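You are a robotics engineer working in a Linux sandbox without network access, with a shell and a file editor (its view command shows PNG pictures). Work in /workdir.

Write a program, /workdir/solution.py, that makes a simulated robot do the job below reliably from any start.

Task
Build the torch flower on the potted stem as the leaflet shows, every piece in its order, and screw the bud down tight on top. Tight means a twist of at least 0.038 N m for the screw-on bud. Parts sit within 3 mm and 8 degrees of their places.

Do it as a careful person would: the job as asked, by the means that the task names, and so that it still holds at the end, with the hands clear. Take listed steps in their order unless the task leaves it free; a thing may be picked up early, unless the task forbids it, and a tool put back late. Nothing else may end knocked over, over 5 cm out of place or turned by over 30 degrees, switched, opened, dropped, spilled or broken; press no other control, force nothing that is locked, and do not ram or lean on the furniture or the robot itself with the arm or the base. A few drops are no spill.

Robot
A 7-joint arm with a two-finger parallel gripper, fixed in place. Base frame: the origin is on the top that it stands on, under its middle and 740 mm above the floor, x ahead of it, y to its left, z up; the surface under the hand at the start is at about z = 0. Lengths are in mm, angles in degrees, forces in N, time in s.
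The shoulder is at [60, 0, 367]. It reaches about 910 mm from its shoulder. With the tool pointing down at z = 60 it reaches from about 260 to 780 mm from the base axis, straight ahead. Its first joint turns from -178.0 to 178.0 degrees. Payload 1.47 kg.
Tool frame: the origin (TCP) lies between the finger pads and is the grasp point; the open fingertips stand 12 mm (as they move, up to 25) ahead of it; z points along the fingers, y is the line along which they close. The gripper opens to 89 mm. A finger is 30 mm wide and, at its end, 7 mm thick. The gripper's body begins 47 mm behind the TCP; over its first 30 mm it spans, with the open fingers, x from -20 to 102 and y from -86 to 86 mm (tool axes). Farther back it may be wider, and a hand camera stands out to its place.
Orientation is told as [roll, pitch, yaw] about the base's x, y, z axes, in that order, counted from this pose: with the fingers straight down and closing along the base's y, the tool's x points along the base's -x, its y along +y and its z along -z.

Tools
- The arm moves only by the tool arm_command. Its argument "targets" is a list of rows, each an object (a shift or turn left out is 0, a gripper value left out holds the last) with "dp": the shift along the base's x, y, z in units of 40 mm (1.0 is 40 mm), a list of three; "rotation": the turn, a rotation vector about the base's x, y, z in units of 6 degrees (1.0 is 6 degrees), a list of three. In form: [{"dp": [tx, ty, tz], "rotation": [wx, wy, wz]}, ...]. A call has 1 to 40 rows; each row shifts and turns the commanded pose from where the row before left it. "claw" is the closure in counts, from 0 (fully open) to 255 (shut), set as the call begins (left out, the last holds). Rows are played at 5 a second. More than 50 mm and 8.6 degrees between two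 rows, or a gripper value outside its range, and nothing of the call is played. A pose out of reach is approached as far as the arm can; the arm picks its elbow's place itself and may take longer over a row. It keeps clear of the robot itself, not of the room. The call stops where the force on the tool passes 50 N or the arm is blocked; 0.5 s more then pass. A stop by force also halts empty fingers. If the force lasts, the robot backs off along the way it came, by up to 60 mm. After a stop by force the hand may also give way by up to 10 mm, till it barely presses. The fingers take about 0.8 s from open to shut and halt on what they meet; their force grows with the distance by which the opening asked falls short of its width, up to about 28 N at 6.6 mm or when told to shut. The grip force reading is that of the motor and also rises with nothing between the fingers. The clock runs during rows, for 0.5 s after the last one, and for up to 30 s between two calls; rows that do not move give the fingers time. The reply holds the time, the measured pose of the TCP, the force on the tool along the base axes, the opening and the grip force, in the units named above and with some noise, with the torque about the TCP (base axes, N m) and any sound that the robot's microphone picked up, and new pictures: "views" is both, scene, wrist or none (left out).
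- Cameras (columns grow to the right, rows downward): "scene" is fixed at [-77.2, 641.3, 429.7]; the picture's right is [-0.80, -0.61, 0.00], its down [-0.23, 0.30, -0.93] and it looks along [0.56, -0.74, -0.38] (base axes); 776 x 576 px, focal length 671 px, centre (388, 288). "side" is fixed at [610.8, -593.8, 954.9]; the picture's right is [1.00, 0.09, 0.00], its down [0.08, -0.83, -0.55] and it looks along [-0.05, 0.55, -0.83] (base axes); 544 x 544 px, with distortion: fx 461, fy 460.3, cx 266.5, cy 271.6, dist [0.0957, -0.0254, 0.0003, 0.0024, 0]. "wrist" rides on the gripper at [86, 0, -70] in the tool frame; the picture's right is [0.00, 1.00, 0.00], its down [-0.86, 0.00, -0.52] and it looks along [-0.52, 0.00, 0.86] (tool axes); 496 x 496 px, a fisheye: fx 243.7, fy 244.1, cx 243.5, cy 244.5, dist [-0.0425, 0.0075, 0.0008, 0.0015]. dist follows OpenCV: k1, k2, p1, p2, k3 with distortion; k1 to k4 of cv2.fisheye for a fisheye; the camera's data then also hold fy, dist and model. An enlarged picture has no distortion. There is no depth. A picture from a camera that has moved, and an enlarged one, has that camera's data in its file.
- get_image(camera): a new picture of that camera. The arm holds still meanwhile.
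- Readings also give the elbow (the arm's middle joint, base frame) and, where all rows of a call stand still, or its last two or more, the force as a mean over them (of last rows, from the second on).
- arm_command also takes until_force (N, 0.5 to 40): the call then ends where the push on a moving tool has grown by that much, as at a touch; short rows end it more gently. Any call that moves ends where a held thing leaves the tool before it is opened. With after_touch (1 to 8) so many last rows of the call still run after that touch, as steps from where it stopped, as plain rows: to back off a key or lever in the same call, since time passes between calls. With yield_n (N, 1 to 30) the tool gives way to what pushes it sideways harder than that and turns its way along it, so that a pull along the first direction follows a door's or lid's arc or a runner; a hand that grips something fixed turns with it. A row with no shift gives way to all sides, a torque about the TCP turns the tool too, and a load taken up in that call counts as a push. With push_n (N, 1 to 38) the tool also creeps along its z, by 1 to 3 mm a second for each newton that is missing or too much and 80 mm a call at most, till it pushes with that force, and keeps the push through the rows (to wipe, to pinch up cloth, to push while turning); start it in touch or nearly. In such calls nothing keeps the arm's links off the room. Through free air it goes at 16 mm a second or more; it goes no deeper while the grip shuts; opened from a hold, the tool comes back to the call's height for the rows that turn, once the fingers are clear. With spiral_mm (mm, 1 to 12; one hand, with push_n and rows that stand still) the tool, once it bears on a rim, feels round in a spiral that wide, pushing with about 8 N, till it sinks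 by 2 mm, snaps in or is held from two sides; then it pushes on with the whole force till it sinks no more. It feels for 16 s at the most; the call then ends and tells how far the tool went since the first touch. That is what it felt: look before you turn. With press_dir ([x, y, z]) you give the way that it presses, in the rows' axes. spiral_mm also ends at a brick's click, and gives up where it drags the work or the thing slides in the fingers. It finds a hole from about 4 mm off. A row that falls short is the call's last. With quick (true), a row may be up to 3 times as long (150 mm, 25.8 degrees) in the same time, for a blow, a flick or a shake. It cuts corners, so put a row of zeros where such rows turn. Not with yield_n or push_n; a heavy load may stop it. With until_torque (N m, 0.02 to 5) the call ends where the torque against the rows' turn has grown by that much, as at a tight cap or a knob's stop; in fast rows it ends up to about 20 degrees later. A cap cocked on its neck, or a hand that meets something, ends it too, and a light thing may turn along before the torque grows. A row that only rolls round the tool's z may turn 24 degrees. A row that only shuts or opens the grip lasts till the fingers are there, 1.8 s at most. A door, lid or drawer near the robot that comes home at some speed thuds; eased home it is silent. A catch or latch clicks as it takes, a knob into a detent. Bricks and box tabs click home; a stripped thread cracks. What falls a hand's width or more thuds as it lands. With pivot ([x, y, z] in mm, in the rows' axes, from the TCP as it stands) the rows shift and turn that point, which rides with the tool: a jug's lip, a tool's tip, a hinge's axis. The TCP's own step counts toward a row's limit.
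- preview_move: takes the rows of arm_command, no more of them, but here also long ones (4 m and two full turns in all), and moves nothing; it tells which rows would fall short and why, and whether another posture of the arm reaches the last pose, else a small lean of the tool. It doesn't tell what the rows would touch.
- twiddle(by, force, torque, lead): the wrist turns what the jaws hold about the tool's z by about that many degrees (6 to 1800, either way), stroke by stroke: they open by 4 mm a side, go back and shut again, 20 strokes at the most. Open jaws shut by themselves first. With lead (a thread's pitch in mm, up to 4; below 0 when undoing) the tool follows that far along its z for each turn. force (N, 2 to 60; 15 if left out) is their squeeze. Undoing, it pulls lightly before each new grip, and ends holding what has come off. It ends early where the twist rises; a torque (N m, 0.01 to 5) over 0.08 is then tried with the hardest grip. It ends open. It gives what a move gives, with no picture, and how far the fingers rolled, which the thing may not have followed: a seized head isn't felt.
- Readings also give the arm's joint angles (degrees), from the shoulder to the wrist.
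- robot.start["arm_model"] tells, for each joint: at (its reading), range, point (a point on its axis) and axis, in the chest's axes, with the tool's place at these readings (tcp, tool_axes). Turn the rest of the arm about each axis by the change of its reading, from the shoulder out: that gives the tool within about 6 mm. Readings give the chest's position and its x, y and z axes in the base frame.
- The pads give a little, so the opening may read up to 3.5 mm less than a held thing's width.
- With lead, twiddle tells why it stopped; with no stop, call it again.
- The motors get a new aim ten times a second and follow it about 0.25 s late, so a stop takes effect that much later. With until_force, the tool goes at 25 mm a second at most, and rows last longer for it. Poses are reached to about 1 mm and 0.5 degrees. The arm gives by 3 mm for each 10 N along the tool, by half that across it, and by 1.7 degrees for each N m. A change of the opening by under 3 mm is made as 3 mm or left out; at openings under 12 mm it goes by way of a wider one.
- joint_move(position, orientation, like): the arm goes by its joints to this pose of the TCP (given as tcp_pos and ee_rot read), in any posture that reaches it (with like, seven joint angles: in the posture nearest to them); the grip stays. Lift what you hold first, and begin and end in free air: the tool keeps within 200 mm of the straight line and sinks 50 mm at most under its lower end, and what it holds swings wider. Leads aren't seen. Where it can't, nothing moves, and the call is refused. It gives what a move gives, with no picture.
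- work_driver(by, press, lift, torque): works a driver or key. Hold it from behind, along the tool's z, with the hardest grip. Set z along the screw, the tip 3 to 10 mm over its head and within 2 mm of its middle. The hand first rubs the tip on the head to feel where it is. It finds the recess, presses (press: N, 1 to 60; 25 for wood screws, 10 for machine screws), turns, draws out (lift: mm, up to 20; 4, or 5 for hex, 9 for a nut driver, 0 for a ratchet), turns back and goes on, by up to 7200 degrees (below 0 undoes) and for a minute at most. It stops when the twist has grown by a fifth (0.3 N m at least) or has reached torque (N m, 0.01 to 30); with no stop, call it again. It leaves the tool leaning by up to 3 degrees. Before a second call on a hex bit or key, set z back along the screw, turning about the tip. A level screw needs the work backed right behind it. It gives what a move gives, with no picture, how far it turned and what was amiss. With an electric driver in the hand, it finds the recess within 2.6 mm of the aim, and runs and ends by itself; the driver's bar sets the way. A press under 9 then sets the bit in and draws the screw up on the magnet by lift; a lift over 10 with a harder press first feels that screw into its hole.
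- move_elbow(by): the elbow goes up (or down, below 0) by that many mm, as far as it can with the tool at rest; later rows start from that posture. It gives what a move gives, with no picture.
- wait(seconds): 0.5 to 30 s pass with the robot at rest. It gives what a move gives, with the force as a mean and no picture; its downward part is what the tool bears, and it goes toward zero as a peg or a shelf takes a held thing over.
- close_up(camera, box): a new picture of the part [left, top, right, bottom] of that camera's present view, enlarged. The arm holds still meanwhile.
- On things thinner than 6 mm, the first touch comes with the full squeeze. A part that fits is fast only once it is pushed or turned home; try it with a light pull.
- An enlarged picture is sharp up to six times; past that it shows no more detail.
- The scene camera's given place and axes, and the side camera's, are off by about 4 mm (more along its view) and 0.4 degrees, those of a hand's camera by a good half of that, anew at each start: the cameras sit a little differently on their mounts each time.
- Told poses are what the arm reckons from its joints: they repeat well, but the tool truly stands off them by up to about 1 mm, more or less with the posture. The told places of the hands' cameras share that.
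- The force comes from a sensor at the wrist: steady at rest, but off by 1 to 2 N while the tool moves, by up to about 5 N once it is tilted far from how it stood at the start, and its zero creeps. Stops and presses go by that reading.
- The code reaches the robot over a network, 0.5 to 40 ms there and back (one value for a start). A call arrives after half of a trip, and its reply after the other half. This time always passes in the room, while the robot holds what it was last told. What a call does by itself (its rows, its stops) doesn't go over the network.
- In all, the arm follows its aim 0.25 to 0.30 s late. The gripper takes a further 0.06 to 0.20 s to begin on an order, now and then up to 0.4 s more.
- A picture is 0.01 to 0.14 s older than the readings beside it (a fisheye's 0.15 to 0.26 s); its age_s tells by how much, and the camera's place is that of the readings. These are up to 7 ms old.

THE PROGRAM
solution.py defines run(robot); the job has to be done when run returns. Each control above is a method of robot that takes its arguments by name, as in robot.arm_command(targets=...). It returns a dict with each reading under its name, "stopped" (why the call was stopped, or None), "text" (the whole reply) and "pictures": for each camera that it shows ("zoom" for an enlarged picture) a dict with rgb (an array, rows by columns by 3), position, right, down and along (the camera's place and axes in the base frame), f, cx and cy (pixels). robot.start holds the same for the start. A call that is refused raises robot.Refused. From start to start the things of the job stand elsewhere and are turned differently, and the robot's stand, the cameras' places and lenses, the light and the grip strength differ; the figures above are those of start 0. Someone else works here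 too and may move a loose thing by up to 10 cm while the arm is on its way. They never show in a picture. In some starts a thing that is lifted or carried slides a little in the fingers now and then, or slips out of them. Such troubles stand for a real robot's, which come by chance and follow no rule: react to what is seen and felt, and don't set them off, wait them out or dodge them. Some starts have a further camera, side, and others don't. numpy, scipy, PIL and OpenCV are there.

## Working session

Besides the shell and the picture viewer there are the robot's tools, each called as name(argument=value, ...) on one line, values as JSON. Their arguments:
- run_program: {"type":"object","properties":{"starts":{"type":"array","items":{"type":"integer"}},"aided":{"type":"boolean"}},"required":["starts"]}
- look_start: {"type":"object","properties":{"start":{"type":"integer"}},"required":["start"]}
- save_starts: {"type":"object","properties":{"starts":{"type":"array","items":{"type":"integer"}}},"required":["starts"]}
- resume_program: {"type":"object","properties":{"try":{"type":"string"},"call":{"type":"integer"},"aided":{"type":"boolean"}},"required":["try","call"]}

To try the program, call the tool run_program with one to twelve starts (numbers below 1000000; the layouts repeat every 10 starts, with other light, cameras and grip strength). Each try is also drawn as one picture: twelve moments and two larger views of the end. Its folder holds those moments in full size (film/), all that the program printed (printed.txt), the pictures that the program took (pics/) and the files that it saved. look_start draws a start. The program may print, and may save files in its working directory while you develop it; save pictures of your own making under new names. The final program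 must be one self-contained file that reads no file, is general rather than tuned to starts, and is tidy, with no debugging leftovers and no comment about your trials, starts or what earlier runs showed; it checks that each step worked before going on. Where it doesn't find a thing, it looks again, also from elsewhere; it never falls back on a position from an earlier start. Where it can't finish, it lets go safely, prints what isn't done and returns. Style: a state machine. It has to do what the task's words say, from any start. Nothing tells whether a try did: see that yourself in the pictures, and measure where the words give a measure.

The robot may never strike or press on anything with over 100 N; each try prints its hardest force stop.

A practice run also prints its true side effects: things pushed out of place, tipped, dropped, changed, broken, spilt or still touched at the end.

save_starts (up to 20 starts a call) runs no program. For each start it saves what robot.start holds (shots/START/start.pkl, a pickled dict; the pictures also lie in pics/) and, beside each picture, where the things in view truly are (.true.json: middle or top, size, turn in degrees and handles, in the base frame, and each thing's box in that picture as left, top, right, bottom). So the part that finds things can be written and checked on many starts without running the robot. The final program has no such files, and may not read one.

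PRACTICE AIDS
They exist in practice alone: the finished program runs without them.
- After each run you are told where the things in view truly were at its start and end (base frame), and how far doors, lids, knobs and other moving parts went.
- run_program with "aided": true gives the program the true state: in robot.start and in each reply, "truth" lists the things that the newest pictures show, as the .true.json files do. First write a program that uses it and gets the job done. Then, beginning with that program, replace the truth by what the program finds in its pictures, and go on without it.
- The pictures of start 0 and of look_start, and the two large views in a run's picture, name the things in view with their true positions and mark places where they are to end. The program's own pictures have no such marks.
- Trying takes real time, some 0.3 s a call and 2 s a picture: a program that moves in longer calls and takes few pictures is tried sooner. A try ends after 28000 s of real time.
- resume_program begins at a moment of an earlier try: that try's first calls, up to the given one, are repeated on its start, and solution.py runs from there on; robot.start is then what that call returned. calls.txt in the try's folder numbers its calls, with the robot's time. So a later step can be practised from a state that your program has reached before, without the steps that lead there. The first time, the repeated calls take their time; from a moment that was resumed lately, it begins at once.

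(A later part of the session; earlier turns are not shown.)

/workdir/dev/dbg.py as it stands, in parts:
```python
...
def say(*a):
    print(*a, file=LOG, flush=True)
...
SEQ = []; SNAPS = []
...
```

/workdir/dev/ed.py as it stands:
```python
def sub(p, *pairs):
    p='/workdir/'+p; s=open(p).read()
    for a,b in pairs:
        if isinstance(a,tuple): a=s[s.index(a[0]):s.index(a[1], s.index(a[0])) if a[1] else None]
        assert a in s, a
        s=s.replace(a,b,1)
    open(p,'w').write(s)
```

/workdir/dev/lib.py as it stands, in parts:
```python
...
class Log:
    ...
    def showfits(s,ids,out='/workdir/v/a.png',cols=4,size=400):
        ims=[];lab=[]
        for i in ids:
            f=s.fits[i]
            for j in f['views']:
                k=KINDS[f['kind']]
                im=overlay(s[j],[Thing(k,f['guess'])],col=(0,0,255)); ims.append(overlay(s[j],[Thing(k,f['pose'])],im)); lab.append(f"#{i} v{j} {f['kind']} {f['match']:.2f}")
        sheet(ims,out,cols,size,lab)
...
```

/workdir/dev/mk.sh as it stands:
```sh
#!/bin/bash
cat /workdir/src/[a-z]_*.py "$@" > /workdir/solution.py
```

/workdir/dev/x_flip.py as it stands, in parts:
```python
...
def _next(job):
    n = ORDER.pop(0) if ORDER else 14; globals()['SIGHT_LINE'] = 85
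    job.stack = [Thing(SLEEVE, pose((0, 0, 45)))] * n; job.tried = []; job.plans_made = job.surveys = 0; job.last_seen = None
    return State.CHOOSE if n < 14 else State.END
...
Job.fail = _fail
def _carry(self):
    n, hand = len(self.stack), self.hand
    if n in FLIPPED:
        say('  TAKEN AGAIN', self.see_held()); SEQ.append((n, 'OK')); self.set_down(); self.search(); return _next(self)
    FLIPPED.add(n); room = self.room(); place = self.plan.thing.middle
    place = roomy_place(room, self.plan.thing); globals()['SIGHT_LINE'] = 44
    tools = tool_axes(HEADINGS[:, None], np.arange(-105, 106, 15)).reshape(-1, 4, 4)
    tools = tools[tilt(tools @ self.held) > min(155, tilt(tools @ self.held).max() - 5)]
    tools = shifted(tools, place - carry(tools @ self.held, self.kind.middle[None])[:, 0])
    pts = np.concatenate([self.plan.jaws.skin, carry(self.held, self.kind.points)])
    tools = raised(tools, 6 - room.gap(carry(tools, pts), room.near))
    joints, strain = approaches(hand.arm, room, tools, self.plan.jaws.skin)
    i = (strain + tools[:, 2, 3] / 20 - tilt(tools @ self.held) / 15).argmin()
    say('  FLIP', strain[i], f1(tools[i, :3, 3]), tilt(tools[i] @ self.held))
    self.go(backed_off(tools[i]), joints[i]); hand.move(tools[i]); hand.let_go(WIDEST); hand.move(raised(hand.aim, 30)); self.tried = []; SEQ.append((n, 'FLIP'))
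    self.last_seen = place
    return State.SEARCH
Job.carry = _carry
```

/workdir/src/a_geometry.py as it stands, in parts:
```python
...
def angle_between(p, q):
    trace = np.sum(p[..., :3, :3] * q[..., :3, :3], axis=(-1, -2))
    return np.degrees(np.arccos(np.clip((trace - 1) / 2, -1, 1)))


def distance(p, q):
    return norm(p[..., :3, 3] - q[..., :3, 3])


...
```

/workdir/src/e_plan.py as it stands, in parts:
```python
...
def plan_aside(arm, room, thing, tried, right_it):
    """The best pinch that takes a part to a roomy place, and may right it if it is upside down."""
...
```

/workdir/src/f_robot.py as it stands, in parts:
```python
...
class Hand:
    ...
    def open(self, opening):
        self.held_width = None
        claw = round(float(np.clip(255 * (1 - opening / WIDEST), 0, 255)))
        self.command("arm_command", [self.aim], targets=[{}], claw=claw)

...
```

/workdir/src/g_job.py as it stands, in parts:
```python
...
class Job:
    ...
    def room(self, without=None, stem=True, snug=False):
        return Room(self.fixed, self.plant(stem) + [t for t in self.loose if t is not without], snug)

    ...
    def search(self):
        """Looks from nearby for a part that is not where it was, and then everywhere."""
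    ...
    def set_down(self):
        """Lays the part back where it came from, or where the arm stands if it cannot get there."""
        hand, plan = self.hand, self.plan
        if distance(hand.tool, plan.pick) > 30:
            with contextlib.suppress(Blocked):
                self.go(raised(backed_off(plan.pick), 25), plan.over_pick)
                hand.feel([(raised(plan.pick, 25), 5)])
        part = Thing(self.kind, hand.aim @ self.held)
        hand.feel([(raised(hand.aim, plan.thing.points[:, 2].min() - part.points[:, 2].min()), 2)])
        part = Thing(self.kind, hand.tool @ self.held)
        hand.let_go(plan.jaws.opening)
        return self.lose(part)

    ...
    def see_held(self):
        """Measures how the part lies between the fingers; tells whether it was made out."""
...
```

run_program(starts=[92,95], aided=true)

```text
start 92: the program ran to its end; ended at 852 s after 679 calls; force stops 0; side effects: none; picture: runs/038_start92/film.png
truly, at the start (base frame, mm): weighted stem pot middle [390.0, 282.0, 118.0], turned 106.0 degrees; moss disc middle [16.0, 234.0, 23.0], turned 3.0 degrees; ribbon bow middle [2.0, 311.0, 24.0], turned 3.0 degrees; leaf pair middle [47.0, 492.0, 11.0], turned 29.0 degrees; stem sleeve middle [139.0, 348.0, 26.0], turned -101.0 degrees; leaf pair middle [28.0, 375.0, 26.0], turned 3.0 degrees; stem sleeve middle [259.0, 481.0, 8.0], turned 97.0 degrees; calyx middle [95.0, 308.0, 24.0], turned 3.0 degrees; large whorl middle [726.0, 418.0, 26.0], turned 0.0 degrees; medium whorl middle [586.0, 423.0, 26.0], turned 0.0 degrees; small whorl middle [753.0, 257.0, 29.0], turned -87.0 degrees; wide petal cup middle [595.0, 317.0, 35.0], turned 81.0 degrees; medium petal cup middle [634.0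, 235.0, 35.0], turned 144.0 degrees; narrow petal cup middle [596.0, 157.0, 17.0], turned -124.0 degrees; screw-on bud middle [215.0, 365.0, 12.0], turned 45.0 degrees; greenery board middle [71.0, 337.0, 13.0], turned 3.0 degrees
truly, at the end (base frame, mm): weighted stem pot middle [390.0, 282.0, 118.0], turned 106.0 degrees; moss disc middle [16.0, 234.0, 23.0], turned 3.0 degrees; ribbon bow middle [2.0, 311.0, 24.0], turned 3.0 degrees; leaf pair middle [46.0, 493.0, 11.0], turned 32.0 degrees; stem sleeve middle [139.0, 348.0, 26.0], turned -101.0 degrees; leaf pair middle [-191.0, 497.0, 8.0], turned 62.0 degrees; stem sleeve middle [259.0, 481.0, 8.0], turned 97.0 degrees; calyx middle [356.0, -21.0, 6.0], turned 119.0 degrees; large whorl middle [448.0, 118.0, 8.0], turned 95.0 degrees; medium whorl middle [349.0, 461.0, 8.0], turned -164.0 degrees; small whorl middle [751.0, 254.0, 29.0], turned -86.0 degrees; wide petal cup middle [593.0, 316.0, 35.0], turned 80.0 degrees; medium petal cup middle [635.0, 236.0, 35.0], turned 143.0 degrees; narrow petal cup middle [599.0, 157.0, 17.0], turned -125.0 degrees; screw-on bud middle [215.0, 365.0, 12.0], turned 44.0 degrees; whorl board middle [655.0, 335.0, 13.0], turned 0.0 degrees
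0:survey; 2:choose reach pick FLIP search choose reach BLOCKED recover choose reach BLOCKED recover choose reach BLOCKED recover choose reach BLOCKED recover choose reach BLOCKED recover choose reach pick OK set_down search; 6:choose reach pick FLIP search choose reach pick OK set_down search; 7:choose reach pick FLIP search choose reach pick OK set_down search; 8:choose reach pick FLIP search choose reach pick OK set_down search; 9:choose reach pick recover set_down search choose reach pick OK set_down search; 10:choose reach pick recover set_down search choose reach pick OK set_down search; 11:choose reach pick recover set_down search choose reach pick OK set_down search; 12:choose reach pick recover set_down search choose reach pick OK set_down search

start 95: the program ran to its end; ended at 1229 s after 933 calls; force stops 1, the hardest at 50 N; side effects: pressed on birch bench with the arm or base; picture: runs/038_start95/film.png
truly, at the start (base frame, mm): weighted stem pot middle [421.0, 270.0, 118.0], turned 21.0 degrees; moss disc middle [80.0, 236.0, 23.0], turned -4.0 degrees; ribbon bow middle [75.0, 314.0, 24.0], turned -4.0 degrees; leaf pair middle [137.0, 448.0, 26.0], turned -11.0 degrees; stem sleeve middle [-25.0, 421.0, 8.0], turned 116.0 degrees; leaf pair middle [237.0, 174.0, 12.0], turned -3.0 degrees; stem sleeve middle [275.0, 325.0, 8.0], turned 107.0 degrees; calyx middle [169.0, 368.0, 24.0], turned -32.0 degrees; large whorl middle [726.0, 418.0, 26.0], turned 0.0 degrees; medium whorl middle [586.0, 423.0, 26.0], turned 0.0 degrees; small whorl middle [735.0, 285.0, 29.0], turned 0.0 degrees; wide petal cup middle [570.0, 272.0, 35.0], turned -70.0 degrees; medium petal cup middle [583.0, 150.0, 17.0], turned -173.0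 degrees; narrow petal cup middle [770.0, 204.0, 35.0], turned 67.0 degrees; screw-on bud middle [273.0, 516.0, 12.0], turned -107.0 degrees
truly, at the end (base frame, mm): weighted stem pot middle [421.0, 270.0, 118.0], turned 21.0 degrees; moss disc middle [80.0, 236.0, 23.0], turned -4.0 degrees; ribbon bow middle [75.0, 314.0, 24.0], turned -4.0 degrees; leaf pair middle [138.0, 450.0, 26.0], turned -11.0 degrees; stem sleeve middle [-25.0, 421.0, 8.0], turned 116.0 degrees; leaf pair middle [237.0, 174.0, 12.0], turned -3.0 degrees; stem sleeve middle [275.0, 325.0, 8.0], turned 107.0 degrees; calyx middle [368.0, 25.0, 6.0], turned 54.0 degrees; large whorl middle [706.0, 110.0, 8.0], turned 161.0 degrees; medium whorl middle [368.0, 446.0, 8.0], turned -45.0 degrees; small whorl middle [735.0, 284.0, 29.0], turned 4.0 degrees; wide petal cup middle [493.0, 63.0, 17.0], turned -72.0 degrees; medium petal cup middle [582.0, 148.0, 17.0], turned -175.0 degrees; narrow petal cup middle [770.0, 208.0, 35.0], turned 68.0 degrees; screw-on bud middle [273.0, 516.0, 12.0], turned -107.0 degrees; whorl board middle [655.0, 335.0, 13.0], turned 0.0 degrees
0:survey; 2:choose reach pick recover set_down search choose reach pick OK set_down search; 6:choose reach pick FLIP search choose reach pick OK set_down search; 7:choose reach pick FLIP search choose reach pick OK set_down search; 8:choose reach pick FLIP search choose reach pick OK set_down search; 9:choose reach pick recover set_down search choose reach pick OK set_down search; 10:choose reach pick FLIP search choose reach pick set_down search choose reach pick set_down search choose reach pick set_down search choose reach pick set_down search choose reach pick set_down search choose reach pick set_down search choose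 reach pick set_down search choose reach pick set_down search choose reach pick set_down search choose reach pick set_down search choose reach pick set_down search choose FAILED; 11:choose reach pick recover set_down search choose reach pick OK set_down search; 12:choose reach pick recover set_down search choose reach pick OK set_down search
```

```bash
cd /workdir && for s in 92 95; do echo == $s; grep -E "^(SEARCH|SURVEY|RECOVER)|FLIP|found|EXC|ASIDE|FAILED" runs/038_start$s/log.txt | awk '/^SEARCH/{p=1} p||/EXC/||/FLIP/' | grep -v "^SEARCH" | cut -c1-120 | head -44; done; grep -n -i "leant\|blocked\|50 N\|passed" runs/038_start9?/log.txt | cut -c1-260 | head
```

```text
== 92
  FLIP 0.4611251907311709 [-177.4, 536.8, 183.0] 166.82027316845617
   !REFUSED joint_move {'position': [-194.7, 394.2, 409.8], 'like': [100.1, 27.4, 54.4, 142.6, -124.9, 132.6, -61.6]} it
   !REFUSED joint_move {'position': [-194.8, 394.1, 418.4], 'like': [88.2, 26.2, 61.4, 149.7, -138.3, 131.6, -73.0]} it 
   !REFUSED joint_move {'position': [-217.6, 378.4, 424.5], 'like': [85.5, 24.9, 62.2, 153.8, -149.2, 130.5, -82.0]} it 
  found leaf pair NONE 0.0s
   !REFUSED joint_move {'position': [-194.0, 394.6, 422.7], 'like': [81.9, 29.0, 62.2, 152.9, -152.0, 134.3, -100.6]} it
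  !EXC Blocked()
RECOVER 2 leaf pair real 124s
   !REFUSED joint_move {'position': [-212.5, 382.1, 431.7], 'like': [82.2, 29.2, 62.5, 153.5, -157.4, 135.1, -75.8]} it 
  !EXC Blocked()
RECOVER 2 leaf pair real 126s
   !REFUSED joint_move {'position': [-171.0, 408.5, 427.2], 'like': [79.4, 29.5, 62.5, 151.8, -150.9, 135.5, -86.5]} it 
  !EXC Blocked()
RECOVER 2 leaf pair real 128s
   !REFUSED joint_move {'position': [-109.3, 437.8, 424.8], 'like': [74.2, 34.8, 62.7, 147.9, -147.7, 140.9, -97.2]} it 
  !EXC Blocked()
RECOVER 2 leaf pair real 130s
   !REFUSED joint_move {'position': [-205.5, 387.0, 426.3], 'like': [81.5, 31.2, 62.6, 153.1, -157.3, 136.2, -100.9]} it
  !EXC Blocked()
RECOVER 2 leaf pair real 132s
  found leaf pair 0.98 [46.4, 493.9, 11.4] err[0.4, 0.9, 0.4] tilt 31.8/32  1.1s
  found leaf pair NONE 0.0s
  FLIP 0.41289061763902524 [358.1, 111.9, 335.0] 141.2329998194812
   !REFUSED joint_move {'position': [351.2, 154.3, 362.4], 'like': [62.2, 29.5, -0.0, 114.9, -51.5, 130.9, 151.8]} it fo
  found leaf pair NONE 0.4s
  found calyx 0.98 [363.5, -15.6, 5.6] err[2.5, -1.6, -0.4] tilt 0.1/0 yawerr 1.2 0.4s
  found leaf pair NONE 0.2s
  found calyx 0.97 [364.9, -15.7, 5.8] err[1.9, -1.7, -0.2] tilt 0.1/0 yawerr 0.9 0.4s
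  FLIP 0.39482991884149266 [412.4, 133.5, 327.1] 160.3167631970889
  found leaf pair NONE 0.3s
  found large whorl 0.99 [448.2, 115.6, 9.3] err[1.2, -2.4, 1.3] tilt 0.1/0 yawerr 0.5 0.5s
  found leaf pair NONE 0.2s
  found large whorl 0.99 [449.2, 115.6, 9.4] err[1.2, -2.4, 1.4] tilt 0.1/0 yawerr 0.1 0.5s
  FLIP 0.5155062981221628 [375.2, 414.0, 320.3] 135.0141539372499
  found leaf pair NONE 0.2s
  found medium whorl 0.99 [352.2, 462.5, 8.8] err[3.2, 1.5, 0.8] tilt 0.1/0 yawerr 0.4 0.4s
  found leaf pair NONE 0.2s
  found medium whorl 1.00 [352.2, 463.0, 8.6] err[3.2, 2.0, 0.6] tilt 0.1/0 yawerr 0.6 0.5s
  FLIP inf [643.8, 47.0, 142.0] 114.84701847789964
   !REFUSED joint_move {'position': [550.9, 42.3, 398.3], 'like': [-96.2, -113.1, 92.8, 158.9, 20.3, -69.7, -73.2]} it f
RECOVER 9 small whorl real 288s
  found leaf pair NONE 0.1s
  found small whorl 0.99 [754.2, 257.5, 29.4] err[1.2, 0.5, 0.4] tilt 0.4/0 yawerr 0.9 0.4s
  found leaf pair NONE 0.1s
== 95
  FLIP inf [-116.5, 536.6, 1011.7] 167.0529215816989
  found leaf pair 0.99 [138.2, 447.1, 26.3] err[1.2, -0.9, 0.3] tilt 0.2/0 yawerr -0.3 1.0s
  found leaf pair 0.99 [138.9, 449.0, 26.4] err[0.9, -1.0, 0.4] tilt 0.1/0 yawerr 0.4 1.0s
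  FLIP 1.7330847003304024 [364.7, 101.9, 148.4] 141.1481805463604
  found calyx 0.97 [368.2, 20.6, 5.3] err[-0.8, -3.4, -0.7] tilt 0.1/0 yawerr 0.8 0.8s
  found calyx 0.97 [366.4, 21.9, 5.1] err[-1.6, -3.1, -0.9] tilt 0.1/0 yawerr 1.2 0.6s
  FLIP inf [633.2, 115.4, 169.8] 151.2859953663511
  found large whorl 1.00 [708.1, 105.8, 8.8] err[3.1, -3.2, 0.8] tilt 0.2/0 yawerr 0.3 0.5s
  found large whorl 1.00 [709.2, 106.7, 8.6] err[3.2, -3.3, 0.6] tilt 0.2/0 yawerr 0.6 0.6s
  FLIP 0.5056637217705904 [395.0, 402.2, 325.9] 134.92369655494386
  found medium whorl 0.99 [370.1, 447.9, 8.4] err[-0.9, 0.9, 0.4] tilt 0.1/0 yawerr 0.6 0.6s
  found medium whorl 0.99 [367.1, 446.9, 8.6] err[-0.9, 0.9, 0.6] tilt 0.0/0 yawerr 0.3 0.5s
  FLIP inf [549.3, 13.1, 142.0] 142.55279702059326
   !REFUSED joint_move {'position': [513.9, 121.6, 345.8], 'like': [-20.2, -19.7, 47.8, 160.0, 31.4, -20.2, -70.0]} it f
   !REFUSED joint_move {'position': [506.8, 67.0, 384.9], 'like': [-61.1, -9.3, 83.2, 167.0, 24.8, -64.6, -70.4]} it fou
   !REFUSED joint_move {'position': [505.6, 13.6, 397.9], 'like': [-98.8, -113.1, 95.1, 166.4, 22.7, -79.4, -70.6]} it f
RECOVER 9 small whorl real 293s
  found small whorl 0.99 [736.2, 281.4, 28.4] err[1.2, -2.6, -0.6] tilt 0.3/0 yawerr 0.9 0.5s
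  found small whorl 1.00 [736.1, 281.6, 28.4] err[1.1, -2.4, -0.6] tilt 0.3/0 yawerr 0.8 0.5s
  FLIP 0.29395536829962066 [486.8, 71.6, 120.0] 159.57831046062591
   !REFUSED joint_move {'position': [527.1, -46.7, 334.0], 'like': [-9.1, -12.3, 2.9, 135.3, 2.7, 38.2, 29.1]} it found 
  found wide petal cup 0.97 [502.1, 59.4, 16.9] err[1.1, -1.6, -0.1] tilt 179.7/180  0.8s
  ASIDE 15.191242446583662 54.3365004284297 [503.6, 68.2, 26.3] [499.9, 47.2, 56.0]
  found wide petal cup 0.97 [498.2, 59.2, 17.2] err[0.2, -1.8, 0.2] tilt 179.7/180  0.6s
  ASIDE 16.020175119533764 54.28482118514893 [495.8, 50.4, 26.7] [501.4, 71.3, 56.0]
  found wide petal cup 0.96 [496.9, 58.8, 17.0] err[-0.1, -2.2, 0.0] tilt 179.8/180  0.5s
  ASIDE 17.079980126102583 53.94936905579971 [499.5, 56.2, 28.2] [488.7, 67.0, 56.0]
  found wide petal cup 0.96 [495.4, 59.6, 16.7] err[0.4, -1.4, -0.3] tilt 179.7/180  0.8s
  ASIDE 18.342064225903947 54.663742296812956 [487.0, 56.5, 25.3] [500.3, 70.1, 56.0]
  found wide petal cup 0.97 [495.5, 57.2, 17.1] err[0.5, -1.8, 0.1] tilt 179.7/180  1.0s
  ASIDE 18.684425596955798 54.290861640035416 [491.0, 61.7, 27.4] [495.5, 45.5, 56.0]
  found wide petal cup 0.96 [491.1, 57.6, 17.3] err[0.1, -1.4, 0.3] tilt 179.5/180  0.9s
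  ASIDE 19.29607645103177 54.48858020848803 [494.2, 59.3, 28.2] [488.2, 46.7, 56.0]
  found wide petal cup 0.97 [491.1, 58.1, 17.2] err[0.1, -0.9, 0.2] tilt 179.5/180  0.9s
  ASIDE 22.659046454017464 54.87798004823037 [483.4, 61.6, 25.0] [494.6, 48.1, 56.0]
  found wide petal cup 0.97 [491.3, 58.1, 17.1] err[0.3, -0.9, 0.1] tilt 179.3/180  0.9s
  ASIDE 23.232973034633343 54.123207752761914 [496.7, 54.8, 27.4] [481.1, 63.9, 56.0]
  found wide petal cup 0.96 [491.6, 60.2, 16.5] err[0.6, -1.8, -0.5] tilt 179.4/180  0.9s
  ASIDE 23.824485895416757 54.0145497962713 [492.4, 51.1, 25.8] [499.5, 69.6, 56.0]
  found wide petal cup 0.97 [496.8, 62.0, 16.8] err[0.8, -1.0, -0.2] tilt 179.5/180  0.8s
  ASIDE 25.102923763569997 54.16375974632126 [497.3, 68.2, 26.9] [495.7, 50.6, 56.0]
  found wide petal cup 0.97 [490.6, 63.4, 17.0] err[0.6, -1.6, 0.0] tilt 179.2/180  0.9s
  ASIDE 23.220030170547446 54.15997887194504 [483.5, 56.1, 24.6] [498.6, 71.2, 56.0]
  found wide petal cup 0.96 [493.5, 61.9, 17.2] err[0.5, -1.1, 0.2] tilt 179.6/180  1.0s
runs/038_start92/log.txt:111:  !EXC Blocked()
runs/038_start92/log.txt:120:  !EXC Blocked()
runs/038_start92/log.txt:129:  !EXC Blocked()
runs/038_start92/log.txt:138:  !EXC Blocked()
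runs/038_start92/log.txt:147:  !EXC Blocked()
runs/038_start92/log.txt:415:   c402 483s arm_c {'targets': 10} [593.4, 43.7, 170.6] F [0.3, 1.8, -1.0] T -0.34 w 15.1 [-111, -110, 130, 121, 64, -75, -118] ! stopped in row 10: the arm was blocked (hand on something outside); the commanded pose is now the mea
runs/038_start92/log.txt:417:   c403 486s arm_c {'targets': 9} [600.9, 69.5, 265.1] F [0.3, 1.8, -1.2] T -0.32 w 15.1 [-107, -103, 119, 134, 50, -76, -111] the wrist leant on something, up to 11 N hardest press of base, trunk or arm so far: 33 N
runs/038_start92/log.txt:492:   c470 586s arm_c {'targets': 10} [601.9, 63.9, 162.5] F [0.2, 1.7, -1.0] T -0.31 w 50.7 [-113, -105, 132, 118, 62, -77, -123] ! stopped in row 10: the arm was blocked (hand on something outside); the commanded pose is now the mea
runs/038_start92/log.txt:494:   c471 589s arm_c {'targets': 9} [600.1, 92.5, 270.4] F [0.2, 1.8, -0.9] T -0.33 w 50.7 [-107, -95, 122, 133, 49, -78, -118] the wrist leant on something, up to 14 N hardest press of base, trunk or arm so far: 33 N
runs/038_start92/log.txt:571:   c541 692s arm_c {'targets': 10} [596.0, 62.6, 175.6] F [0.2, 2.0, -0.8] T -0.36 w 43.1 [-111, -106, 131, 121, 62, -76, -121] ! stopped in row 10: the arm was blocked (hand on something outside); the commanded pose is now the mea
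```

```bash
cd /workdir && awk '/ASIDE 15.19/{p=1} p{print; n++} n>26{exit}' runs/038_start95/log.txt | cut -c1-230; python - <<'E'
exec(open('/workdir/dev/lib.py').read())
L=Log('038_start95'); ids=[i for i,f in enumerate(L.fits) if f['state']=='reach' and f['n']==10][1:5]; L.showfits(ids)
E
```

```text
  ASIDE 15.191242446583662 54.3365004284297 [503.6, 68.2, 26.3] [499.9, 47.2, 56.0]
REACH 10 wide petal cup real 359s
   c482 585s arm_c {'targets': 1, 'claw': 65} [443.2, 194.2, 290.0] F [-0.2, -1.1, 0.1] T 0.04 w 66.0 [27, -19, 0, 152, 0, 23, 0] hardest press of base, trunk or arm so far: 206 N
   c483 587s joint {'position': [472.6, 169.4, 292.9], 'like': [30.4, 0.8, -0.1, 122.3, -20.0, 62.9, 71.3]} [472.4, 170.1, 292.6] F [-0.4, -0.7, -0.2] T 0.0 w 66.0 [28, 1, 3, 122, -20, 63, 72] hardest press of base, trunk or arm s
   c484 589s joint {'position': [510.0, 107.2, 284.9], 'like': [34.1, 32.0, -0.0, 91.9, -39.6, 102.7, 142.4]} [510.1, 107.0, 284.6] F [0.2, -0.8, 0.2] T -0.07 w 66.0 [35, 32, -1, 92, -39, 102, 142] hardest press of base, trunk or 
   c485 592s arm_c {'targets': 9} [510.0, 106.8, 48.7] F [0.0, -0.7, 0.6] T -0.03 w 66.0 [34, 59, -1, 87, -39, 85, 155] hardest press of base, trunk or arm so far: 206 N
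  fit#179 wide petal cup 0.95 moved [-1.0, 0.3, -0.3] 1.5deg err[0.0, -1.3, -0.5] tilt 178.8/180 
PICK 10 wide petal cup real 364s
   c487 592s arm_c {'targets': 1} [509.1, 107.3, 48.5] F [-0.1, -0.9, 0.5] T -0.03 w 66.0 [34, 59, -1, 87, -39, 85, 155] hardest press of base, trunk or arm so far: 206 N
   c488 596s arm_c {'targets': 15, 'until_force': 4.0} [501.7, 69.3, 25.4] F [0.3, -0.6, 0.4] T -0.07 w 66.0 [32, 59, -3, 93, -41, 79, 157] hardest press of base, trunk or arm so far: 206 N
   c489 598s arm_c {'targets': 1, 'claw': 118} [502.0, 69.7, 25.8] F [-0.4, -0.4, 3.6] T -0.08 w 50.8 [32, 59, -3, 93, -41, 79, 157] hardest press of base, trunk or arm so far: 206 N
   c490 599s arm_c {'targets': 5, 'until_force': 12} [501.6, 70.2, 39.3] F [-0.1, -1.5, 0.1] T -0.04 w 50.4 [32, 57, -3, 94, -41, 79, 156] hardest press of base, trunk or arm so far: 206 N
SET_DOWN 10 wide petal cup real 366s
   c491 601s arm_c {'targets': 8, 'until_force': 4.0} [502.1, 70.1, 54.4] F [0.3, -1.0, 0.6] T -0.09 w 50.4 [32, 54, -3, 95, -40, 80, 155] hardest press of base, trunk or arm so far: 206 N
   c492 603s arm_c {'targets': 1, 'claw': 65} [502.1, 70.1, 54.4] F [0.3, -0.9, 0.7] T -0.09 w 66.4 [32, 55, -3, 95, -40, 80, 156] hardest press of base, trunk or arm so far: 206 N
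   c493 604s arm_c {'targets': 4} [508.5, 108.4, 77.4] F [-0.2, -0.9, 0.3] T -0.02 w 66.8 [34, 55, -2, 89, -38, 86, 154] hardest press of base, trunk or arm so far: 206 N
SEARCH 10 wide petal cup real 368s
   c494 605s arm_c {'targets': 1, 'claw': 255} [508.6, 108.4, 77.3] F [-0.3, -0.8, 0.1] T -0.01 w 0.0 [34, 55, -2, 89, -38, 86, 154] hardest press of base, trunk or arm so far: 206 N
   c495 607s arm_c {'targets': 7} [508.2, 108.7, 287.6] F [-0.1, -0.7, 0.4] T -0.03 w 0.0 [36, 32, -2, 92, -39, 102, 142] hardest press of base, trunk or arm so far: 206 N
   c496 610s joint {'position': [510.9, 39.5, 290.2], 'like': [13.6, 2.2, -0.9, 121.1, -19.4, 62.6, 70.9]} [511.4, 39.2, 289.6] F [-0.7, -0.7, 0.0] T -0.01 w 0.0 [12, 2, 0, 121, -19, 62, 71] hardest press of base, trunk or arm so 
   c497 612s joint {'position': [499.9, -63.3, 290.6], 'like': [-8.2, -15.5, -0.0, 148.8, -0.0, 22.7, 0.0]} [499.4, -63.4, 290.4] F [-0.2, -1.0, 0.1] T 0.04 w 0.0 [-8, -16, 0, 149, 0, 23, 0] hardest press of base, trunk or arm so 
   c498 613s arm_c {'targets': 3} [499.6, -63.0, 290.4] F [-0.1, -0.9, 0.3] T 0.03 w 0.0 [-8, -16, 0, 149, 0, 23, 1] hardest press of base, trunk or arm so far: 206 N
   c501 614s joint {'position': [500.0, 60.4, 290.3], 'like': [7.8, -15.5, -0.0, 148.8, -0.0, 22.7, 0.0]} [500.4, 60.9, 290.5] F [-0.3, -0.8, 0.1] T 0.02 w 0.0 [7, -15, 1, 149, 0, 23, 1] hardest press of base, trunk or arm so far:
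   c502 615s arm_c {'targets': 3} [499.6, 60.4, 289.2] F [-0.3, -1.0, 0.3] T 0.04 w 0.0 [8, -16, 0, 149, 0, 23, 0] hardest press of base, trunk or arm so far: 206 N
   c506 617s joint {'position': [466.6, 179.5, 290.2], 'like': [23.8, -15.4, -0.0, 148.7, -0.0, 22.7, 0.0]} [467.1, 179.9, 290.2] F [-0.2, -1.1, 0.3] T 0.04 w 0.0 [23, -15, 1, 149, 0, 23, 0] hardest press of base, trunk or arm so 
   c507 618s arm_c {'targets': 3} [467.0, 179.9, 289.3] F [-0.4, -1.1, 0.3] T 0.03 w 0.0 [23, -15, 1, 149, 0, 23, 0] hardest press of base, trunk or arm so far: 206 N
  found wide petal cup 0.97 [498.2, 59.2, 17.2] err[0.2, -1.8, 0.2] tilt 179.7/180  0.6s
```

View /workdir/v/a.png

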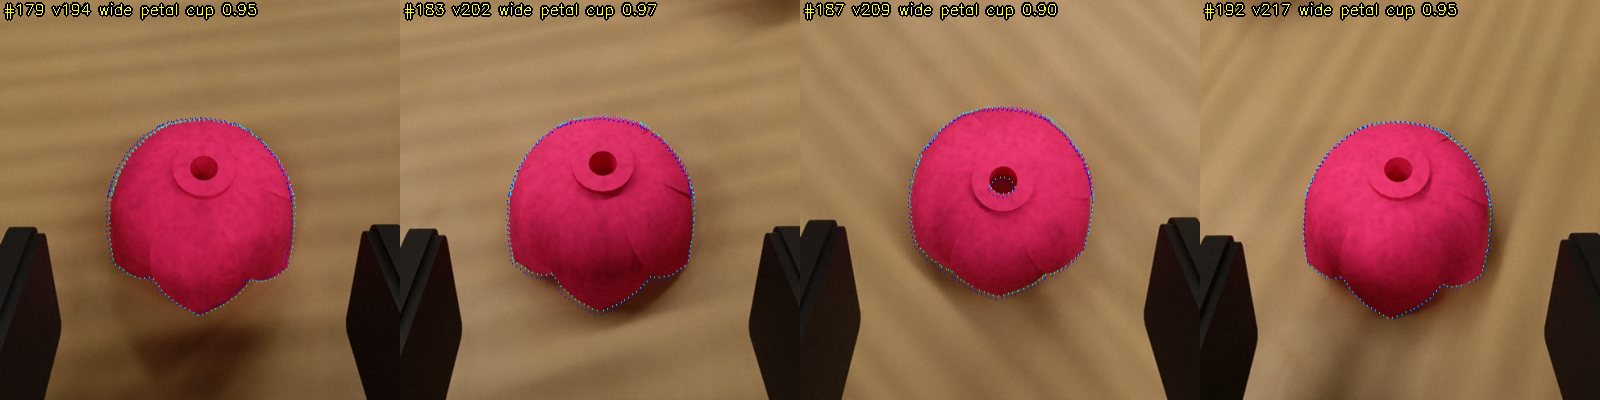

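```bash
cd /workdir && cat > /tmp/e.py <<'E'
exec(open('dev/ed.py').read())
sub('src/g_job.py',("        if distance(hand.tool, plan.pick) > 30:\n","        if distance(hand.tool, plan.pick) > 30 or angle_between(hand.tool, plan.pick) > 10:\n"))
s=open('dev/x_flip.py').read()
s=s[:s.index('def _carry')].replace("; globals()['SIGHT_LINE'] = 85","")+'''def _carry(self):
    say('  TAKEN AGAIN', self.see_held()); SEQ.append((len(self.stack), 'OK')); self.set_down(); self.search(); return _next(self)
Job.carry = _carry
_plans = Job.plans; _tilt = tilt
def _p(self, things):
    n = len(self.stack); thing = max(things, key=lambda t: _tilt(t.pose))
    if _tilt(thing.pose) > 115: FLIPPED.add(n)
    if n not in FLIPPED and self.plans_made < 3:
        globals()['tilt'] = lambda p: 180 - _tilt(p)
        plans = [plan_aside(self.hand.arm, self.room(t), t, [], True) for t in things]
        globals()['tilt'] = _tilt
        if any(plans): SEQ.append((n, 'FLIP'))
        yield plans
    self.loose = [t for t in self.loose if t is thing or t not in things]
    for plans in _plans(self, [thing]): yield [plans[0] if t is thing else None for t in things]
Job.plans = _p
'''
open('dev/x_flip.py','w').write(s)
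E
python /tmp/e.py; bash dev/mk.sh dev/dbg.py dev/x_flip.py
```

```text
(no output)
```

run_program(starts=[92,95], aided=true)

```text
start 92: the program ran to its end; ended at 2858 s after 3004 calls; force stops 0; side effects: torch whorl on the floor; torch whorl on the floor; torch whorl on the floor; picture: runs/039_start92/film.png
truly, at the start (base frame, mm): weighted stem pot middle [390.0, 282.0, 118.0], turned 106.0 degrees; moss disc middle [16.0, 234.0, 23.0], turned 3.0 degrees; ribbon bow middle [2.0, 311.0, 24.0], turned 3.0 degrees; leaf pair middle [47.0, 492.0, 11.0], turned 29.0 degrees; stem sleeve middle [139.0, 348.0, 26.0], turned -101.0 degrees; leaf pair middle [28.0, 375.0, 26.0], turned 3.0 degrees; stem sleeve middle [259.0, 481.0, 8.0], turned 97.0 degrees; calyx middle [95.0, 308.0, 24.0], turned 3.0 degrees; large whorl middle [726.0, 418.0, 26.0], turned 0.0 degrees; medium whorl middle [586.0, 423.0, 26.0], turned 0.0 degrees; small whorl middle [753.0, 257.0, 29.0], turned -87.0 degrees; wide petal cup middle [595.0, 317.0, 35.0], turned 81.0 degrees; medium petal cup middle [634.0, 235.0, 35.0], turned 144.0 degrees; narrow petal cup middle [596.0, 157.0, 17.0], turned -124.0 degrees; screw-on bud middle [215.0, 365.0, 12.0], turned 45.0 degrees; greenery board middle [71.0, 337.0, 13.0], turned 3.0 degrees
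truly, at the end (base frame, mm): weighted stem pot middle [390.0, 282.0, 118.0], turned 106.0 degrees; moss disc middle [16.0, 234.0, 23.0], turned 3.0 degrees; ribbon bow middle [2.0, 311.0, 24.0], turned 3.0 degrees; leaf pair middle [47.0, 492.0, 11.0], turned 29.0 degrees; stem sleeve middle [139.0, 348.0, 26.0], turned -101.0 degrees; leaf pair middle [-112.0, 566.0, 8.0], turned 14.0 degrees; stem sleeve middle [259.0, 481.0, 8.0], turned 97.0 degrees; calyx middle [342.0, 90.0, 6.0], turned 133.0 degrees; large whorl middle [492.0, 26.0, 8.0], turned 26.0 degrees; medium whorl middle [368.0, 424.0, 8.0], turned -44.0 degrees; small whorl middle [678.0, 62.0, 11.0], turned -87.0 degrees; wide petal cup middle [488.0, -19.0, -723.0], turned -153.0 degrees; medium petal cup middle [384.0, -124.0, -722.0], turned 131.0 degrees; narrow petal cup middle [724.0, -73.0, -722.0], turned 44.0 degrees; screw-on bud middle [215.0, 365.0, 12.0], turned 44.0 degrees
0:survey; 2:choose FLIP reach pick set_down search choose reach pick set_down search choose reach pick OK set_down search; 6:choose FLIP reach pick set_down search choose reach pick set_down search choose reach pick OK set_down search; 7:choose FLIP reach pick set_down search choose reach pick set_down search choose reach pick OK set_down search; 8:choose FLIP reach pick set_down search choose reach pick set_down search choose reach pick OK set_down search; 9:choose FLIP reach pick set_down search choose FLIP reach pick set_down search choose reach pick OK set_down search; 10:choose FLIP reach pick set_down search choose FLIP reach pick set_down search choose search survey choose search survey choose search survey choose search survey choose search survey choose search survey choose search survey choose search survey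 choose search survey choose search survey choose FAILED; 11:choose FLIP reach pick set_down search choose FLIP reach pick set_down search choose search survey choose search survey choose search survey choose search survey choose search survey choose search survey choose search survey choose search survey choose search survey choose search survey choose FAILED; 12:choose FLIP reach pick set_down search choose FLIP reach pick set_down search choose search survey choose search survey choose search survey choose search survey choose search survey choose search survey choose search survey choose search survey choose search survey choose search survey choose FAILED

start 95: the program ran to its end; ended at 1245 s after 1039 calls; force stops 0; side effects: none; picture: runs/039_start95/film.png
truly, at the start (base frame, mm): weighted stem pot middle [421.0, 270.0, 118.0], turned 21.0 degrees; moss disc middle [80.0, 236.0, 23.0], turned -4.0 degrees; ribbon bow middle [75.0, 314.0, 24.0], turned -4.0 degrees; leaf pair middle [137.0, 448.0, 26.0], turned -11.0 degrees; stem sleeve middle [-25.0, 421.0, 8.0], turned 116.0 degrees; leaf pair middle [237.0, 174.0, 12.0], turned -3.0 degrees; stem sleeve middle [275.0, 325.0, 8.0], turned 107.0 degrees; calyx middle [169.0, 368.0, 24.0], turned -32.0 degrees; large whorl middle [726.0, 418.0, 26.0], turned 0.0 degrees; medium whorl middle [586.0, 423.0, 26.0], turned 0.0 degrees; small whorl middle [735.0, 285.0, 29.0], turned 0.0 degrees; wide petal cup middle [570.0, 272.0, 35.0], turned -70.0 degrees; medium petal cup middle [583.0, 150.0, 17.0], turned -173.0 degrees; narrow petal cup middle [770.0, 204.0, 35.0], turned 67.0 degrees; screw-on bud middle [273.0, 516.0, 12.0], turned -107.0 degrees
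truly, at the end (base frame, mm): weighted stem pot middle [421.0, 270.0, 118.0], turned 21.0 degrees; moss disc middle [80.0, 236.0, 23.0], turned -4.0 degrees; ribbon bow middle [75.0, 314.0, 24.0], turned -4.0 degrees; leaf pair middle [-42.0, 528.0, 8.0], turned 152.0 degrees; stem sleeve middle [-25.0, 421.0, 8.0], turned 116.0 degrees; leaf pair middle [237.0, 174.0, 12.0], turned -3.0 degrees; stem sleeve middle [275.0, 325.0, 8.0], turned 107.0 degrees; calyx middle [218.0, 326.0, 24.0], turned -176.0 degrees; large whorl middle [554.0, 101.0, 8.0], turned 0.0 degrees; medium whorl middle [370.0, 367.0, 8.0], turned 170.0 degrees; small whorl middle [865.0, -59.0, 11.0], turned -6.0 degrees; wide petal cup middle [387.0, 26.0, 17.0], turned -66.0 degrees; medium petal cup middle [654.0, 13.0, 17.0], turned 160.0 degrees; narrow petal cup middle [559.0, -56.0, 16.0], turned 51.0 degrees; screw-on bud middle [273.0, 516.0, 12.0], turned -107.0 degrees; whorl board middle [655.0, 334.0, 13.0], turned 0.0 degrees
0:survey; 2:choose FLIP reach pick set_down search choose reach pick set_down search choose reach BLOCKED recover choose reach BLOCKED recover choose reach pick OK set_down search; 6:choose FLIP reach pick set_down SLIPPED search choose FLIP reach pick set_down SLIPPED search choose reach pick OK set_down search; 7:choose FLIP reach pick set_down search choose reach pick set_down SLIPPED search choose reach pick OK set_down search; 8:choose FLIP reach pick set_down search choose reach pick SLIPPED search choose reach pick search choose reach pick set_down SLIPPED search choose reach pick OK set_down search; 9:choose FLIP reach pick set_down SLIPPED search choose search survey choose reach pick OK set_down search; 10:choose FLIP reach pick set_down search choose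 FLIP reach pick set_down search choose reach pick OK set_down search; 11:choose FLIP reach search choose FLIP reach pick set_down search choose reach pick set_down search choose reach pick OK set_down search; 12:choose FLIP reach pick set_down search choose FLIP reach pick set_down search choose reach pick OK set_down search
```

```bash
cd /workdir && for s in 92 95; do echo == $s; grep -E "^(CHOOSE)|found|EXC|ASIDE|FAILED" runs/039_start$s/log.txt | awk '/^CHOOSE/{n=$2;c=1} c&&!/^CHOOSE/&&!/NONE/{print n,$0}' | sed -E 's/([0-9]\.[0-9])[0-9]{3,}/\1/g; s/err\[.*\] //' | cut -c1-100 | awk -v s=$s '(s==92&&$1>8)||s==95' | head -50; done
```

```text
== 92
9   ASIDE 13.6 75.3 [750.4, 255.0, 48.0] [653.3, 62.9, 56.0]
9   found small whorl 0.99 [681.2, 23.7, 11.6] tilt 0.1/0 yawerr 0.4 0.4s
9   ASIDE 12.9 74.6 [678.5, 22.8, 23.4] [656.2, 13.0, 56.0]
9    !REFUSED joint_move {'position': [511.8, -131.4, 299.9], 'like': [-18.2, -13.2, 2.3, 148.4, 6.7
9   found small whorl 1.00 [679.3, 61.2, 12.0] tilt 0.2/0 yawerr 0.6 0.4s
9   found small whorl 0.99 [679.0, 62.2, 11.8] tilt 0.1/0 yawerr 0.3 0.5s
10   ASIDE 11.5 54.5 [590.2, 321.9, 48.6] [538.5, 129.1, 56.0]
10   found wide petal cup 0.96 [507.0, 160.1, 16.4] tilt 0.1/0 yawerr 2.0 0.6s
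10   ASIDE 11.3 54.1 [503.0, 154.4, 29.3] [375.4, -47.8, 56.0]
10    !REFUSED joint_move {'position': [462.1, 3.3, 304.0], 'like': [1.9, -27.7, 3.6, 158.5, -56.3, 
10   ASIDE 11.3 54.1 [375.4, -47.8, 56.0] [375.4, -47.8, 56.0]
10   found leaf pair 0.96 [47.1, 493.1, 10.8] tilt 32.0/32  1.5s
10   ASIDE 11.3 54.1 [375.4, -47.8, 56.0] [375.4, -47.8, 56.0]
10    !REFUSED joint_move {'position': [-107.3, 375.7, 315.8], 'like': [114.0, -27.1, 0.0, 155.8, -0
10   ASIDE 11.3 54.1 [375.4, -47.8, 56.0] [375.4, -47.8, 56.0]
10   ASIDE 11.3 54.1 [375.4, -47.8, 56.0] [375.4, -47.8, 56.0]
10   ASIDE 11.3 54.1 [375.4, -47.8, 56.0] [375.4, -47.8, 56.0]
10   ASIDE 11.3 54.1 [375.4, -47.8, 56.0] [375.4, -47.8, 56.0]
10    !REFUSED joint_move {'position': [-107.2, 376.3, 316.0], 'like': [114.0, -27.1, 0.0, 155.8, -0
10   ASIDE 11.3 54.1 [375.4, -47.8, 56.0] [375.4, -47.8, 56.0]
10   ASIDE 11.3 54.1 [375.4, -47.8, 56.0] [375.4, -47.8, 56.0]
10   ASIDE 11.3 54.1 [375.4, -47.8, 56.0] [375.4, -47.8, 56.0]
10   ASIDE 11.3 54.1 [375.4, -47.8, 56.0] [375.4, -47.8, 56.0]
10    !REFUSED joint_move {'position': [-107.3, 375.9, 316.1], 'like': [114.0, -27.1, 0.0, 155.8, -0
10   FAILED it could not be put on the stem
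10   ASIDE 11.3 54.1 [375.4, -47.8, 56.0] [375.4, -47.8, 56.0]
11   ASIDE 10.9 46.1 [627.4, 233.2, 48.4] [379.6, -58.7, 56.0]
11   found medium petal cup 0.97 [347.5, -90.6, 17.6] tilt 36.9/38  0.5s
11   ASIDE 11.1 48.9 [352.0, -92.1, 28.9] [357.4, -102.0, 56.0]
11   ASIDE 11.1 48.9 [357.4, -102.0, 56.0] [357.4, -102.0, 56.0]
11   ASIDE 11.1 48.9 [357.4, -102.0, 56.0] [357.4, -102.0, 56.0]
11    !REFUSED joint_move {'position': [-107.0, 375.8, 315.9], 'like': [114.0, -27.1, 0.0, 155.8, -0
11   ASIDE 11.1 48.9 [357.4, -102.0, 56.0] [357.4, -102.0, 56.0]
11   ASIDE 11.1 48.9 [357.4, -102.0, 56.0] [357.4, -102.0, 56.0]
11   ASIDE 11.1 48.9 [357.4, -102.0, 56.0] [357.4, -102.0, 56.0]
11   ASIDE 11.1 48.9 [357.4, -102.0, 56.0] [357.4, -102.0, 56.0]
11    !REFUSED joint_move {'position': [-107.2, 375.9, 316.0], 'like': [114.0, -27.1, 0.0, 155.8, -0
11   ASIDE 11.1 48.9 [357.4, -102.0, 56.0] [357.4, -102.0, 56.0]
11   ASIDE 11.1 48.9 [357.4, -102.0, 56.0] [357.4, -102.0, 56.0]
11   ASIDE 11.1 48.9 [357.4, -102.0, 56.0] [357.4, -102.0, 56.0]
11   ASIDE 11.1 48.9 [357.4, -102.0, 56.0] [357.4, -102.0, 56.0]
11    !REFUSED joint_move {'position': [-107.2, 375.8, 316.0], 'like': [114.0, -27.1, 0.0, 155.8, -0
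11   FAILED it could not be put on the stem
11   ASIDE 11.1 48.9 [357.4, -102.0, 56.0] [357.4, -102.0, 56.0]
12   ASIDE 11.4 39.6 [596.7, 152.4, 40.8] [576.7, 136.4, 56.0]
12   found narrow petal cup 0.91 [564.0, 66.6, 17.4] tilt 48.9/48  0.7s
12   ASIDE 5.5 40.6 [562.7, 70.1, 29.1] [537.7, -123.6, 56.0]
12   ASIDE 5.5 40.6 [537.7, -123.6, 56.0] [537.7, -123.6, 56.0]
12   ASIDE 5.5 40.6 [537.7, -123.6, 56.0] [537.7, -123.6, 56.0]
12    !REFUSED joint_move {'position': [-107.4, 376.2, 316.0], 'like': [114.0, -27.1, 0.0, 155.8, -0
== 95
2   ASIDE 14.8 16.7 [126.2, 450.5, 44.7] [-81.6, 531.9, 70.1]
2    !REFUSED joint_move {'position': [-167.8, 411.9, 290.9], 'like': [114.0, -11.4, 5.2, 146.6, 0.3
2    !REFUSED joint_move {'position': [-181.9, 403.8, 290.8], 'like': [118.4, -11.3, 2.6, 146.6, 0.2
2    !REFUSED joint_move {'position': [-221.9, 437.8, 290.7], 'like': [122.7, -2.1, -0.0, 137.1, 0.0
2   found leaf pair 0.99 [-60.4, 506.9, 9.2] tilt 178.9/179  0.8s
2   ASIDE 16.6 17.0 [-50.5, 504.2, 30.1] [-78.1, 530.9, 70.9]
2    !REFUSED joint_move {'position': [-43.0, 522.0, 333.8], 'like': [82.3, 8.2, -0.0, 118.8, 64.1, 
2    !REFUSED joint_move {'position': [-165.7, 413.3, 290.5], 'like': [114.0, -11.4, 4.9, 146.6, 0.5
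2    !REFUSED joint_move {'position': [-179.9, 405.2, 290.5], 'like': [118.3, -11.3, 2.4, 146.6, 0.2
2    !REFUSED joint_move {'position': [-219.8, 439.4, 290.4], 'like': [122.5, -2.1, -0.0, 137.0, 0.0
2   found leaf pair 0.99 [-40.4, 527.2, 8.4] tilt 0.0/0 yawerr -0.4 0.5s
2    !REFUSED joint_move {'position': [-154.2, 419.3, 292.0], 'like': [156.1, -7.8, -36.4, 134.3, -1
2    !REFUSED joint_move {'position': [-134.2, 429.0, 292.5], 'like': [150.1, -2.3, -30.3, 127.3, -1
2   !EXC Blocked()
2    !REFUSED joint_move {'position': [-131.0, 430.4, 292.5], 'like': [163.6, -1.7, -43.6, 126.3, -2
2   !EXC Blocked()
2    !REFUSED joint_move {'position': [-175.0, 464.8, 290.1], 'like': [116.8, -1.6, -0.0, 135.3, 0.0
2   found leaf pair 0.99 [-40.9, 527.3, 8.5] tilt 0.0/0 yawerr 0.3 0.7s
6   ASIDE 15.2 45.5 [167.8, 364.9, 44.5] [359.8, 97.0, 56.0]
6   !EXC Slipped()
6   found calyx 0.98 [214.0, 262.7, 22.8] tilt 0.2/0 yawerr 1.0 0.3s
6   ASIDE 15.9 45.5 [208.6, 278.6, 43.4] [373.2, 58.6, 56.0]
6   !EXC Slipped()
6   found calyx 1.00 [219.6, 324.0, 23.5] tilt 0.1/0 yawerr 0.7 0.4s
6   found calyx 1.00 [220.8, 324.9, 23.2] tilt 0.1/0 yawerr 0.5 0.5s
7   ASIDE 21.7 24.4 [712.7, 363.1, 46.4] [462.7, 138.8, 96.9]
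7   found large whorl 1.00 [464.2, 137.9, 7.7] tilt 179.9/180  0.6s
7   ASIDE 20.5 61.4 [468.2, 85.1, 25.6] [478.5, 107.9, 97.4]
7   !EXC Slipped()
7   found large whorl 0.99 [531.9, 100.5, 10.6] tilt 2.8/4 yawerr 0.2 0.5s
7   found large whorl 0.98 [530.9, 99.6, 8.8] tilt 0.1/0 yawerr 0.4 0.5s
8   ASIDE 18.5 52.3 [538.1, 425.2, 44.1] [417.0, 404.1, 80.1]
8   found medium whorl 0.99 [419.9, 422.5, 6.4] tilt 179.9/180  0.5s
8   ASIDE 26.5 50.9 [387.8, 458.2, 25.1] [408.5, 407.3, 87.3]
8   !EXC Slipped()
8   found medium whorl 1.00 [422.8, 416.3, 6.4] tilt 179.8/180  0.4s
8   ASIDE 27.7 45.3 [376.9, 404.6, 25.4] [415.8, 413.7, 84.2]
8   found medium whorl 1.00 [428.6, 421.0, 6.3] tilt 179.8/180  0.5s
8   ASIDE 28.4 52.3 [468.2, 401.3, 26.0] [351.0, 409.3, 88.3]
8   !EXC Slipped()
8   found medium whorl 1.00 [374.6, 366.0, 7.7] tilt 0.1/0 yawerr 0.2 0.5s
8   found medium whorl 0.99 [373.8, 366.0, 7.8] tilt 0.2/0 yawerr 0.6 0.5s
9   ASIDE 14.2 74.5 [736.3, 283.1, 44.2] [665.7, 48.3, 56.0]
9    !REFUSED joint_move {'position': [665.3, 85.9, 316.9], 'like': [26.2, 47.8, -0.0, 60.6, -48.2, 
9   !EXC Slipped()
9   ASIDE 14.2 74.5 [665.7, 48.3, 56.0] [665.7, 48.3, 56.0]
9   found leaf pair 0.79 [237.3, 173.6, 12.2] tilt 65.3/65  1.6s
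9   found small whorl 0.97 [871.0, -60.6, 8.5] tilt 0.4/0 yawerr 0.6 1.2s
9   found small whorl 0.99 [866.7, -61.4, 9.0] tilt 0.4/0 yawerr 0.7 0.4s
10   ASIDE 10.9 55.9 [565.3, 266.3, 50.4] [394.0, 92.0, 56.0]
```

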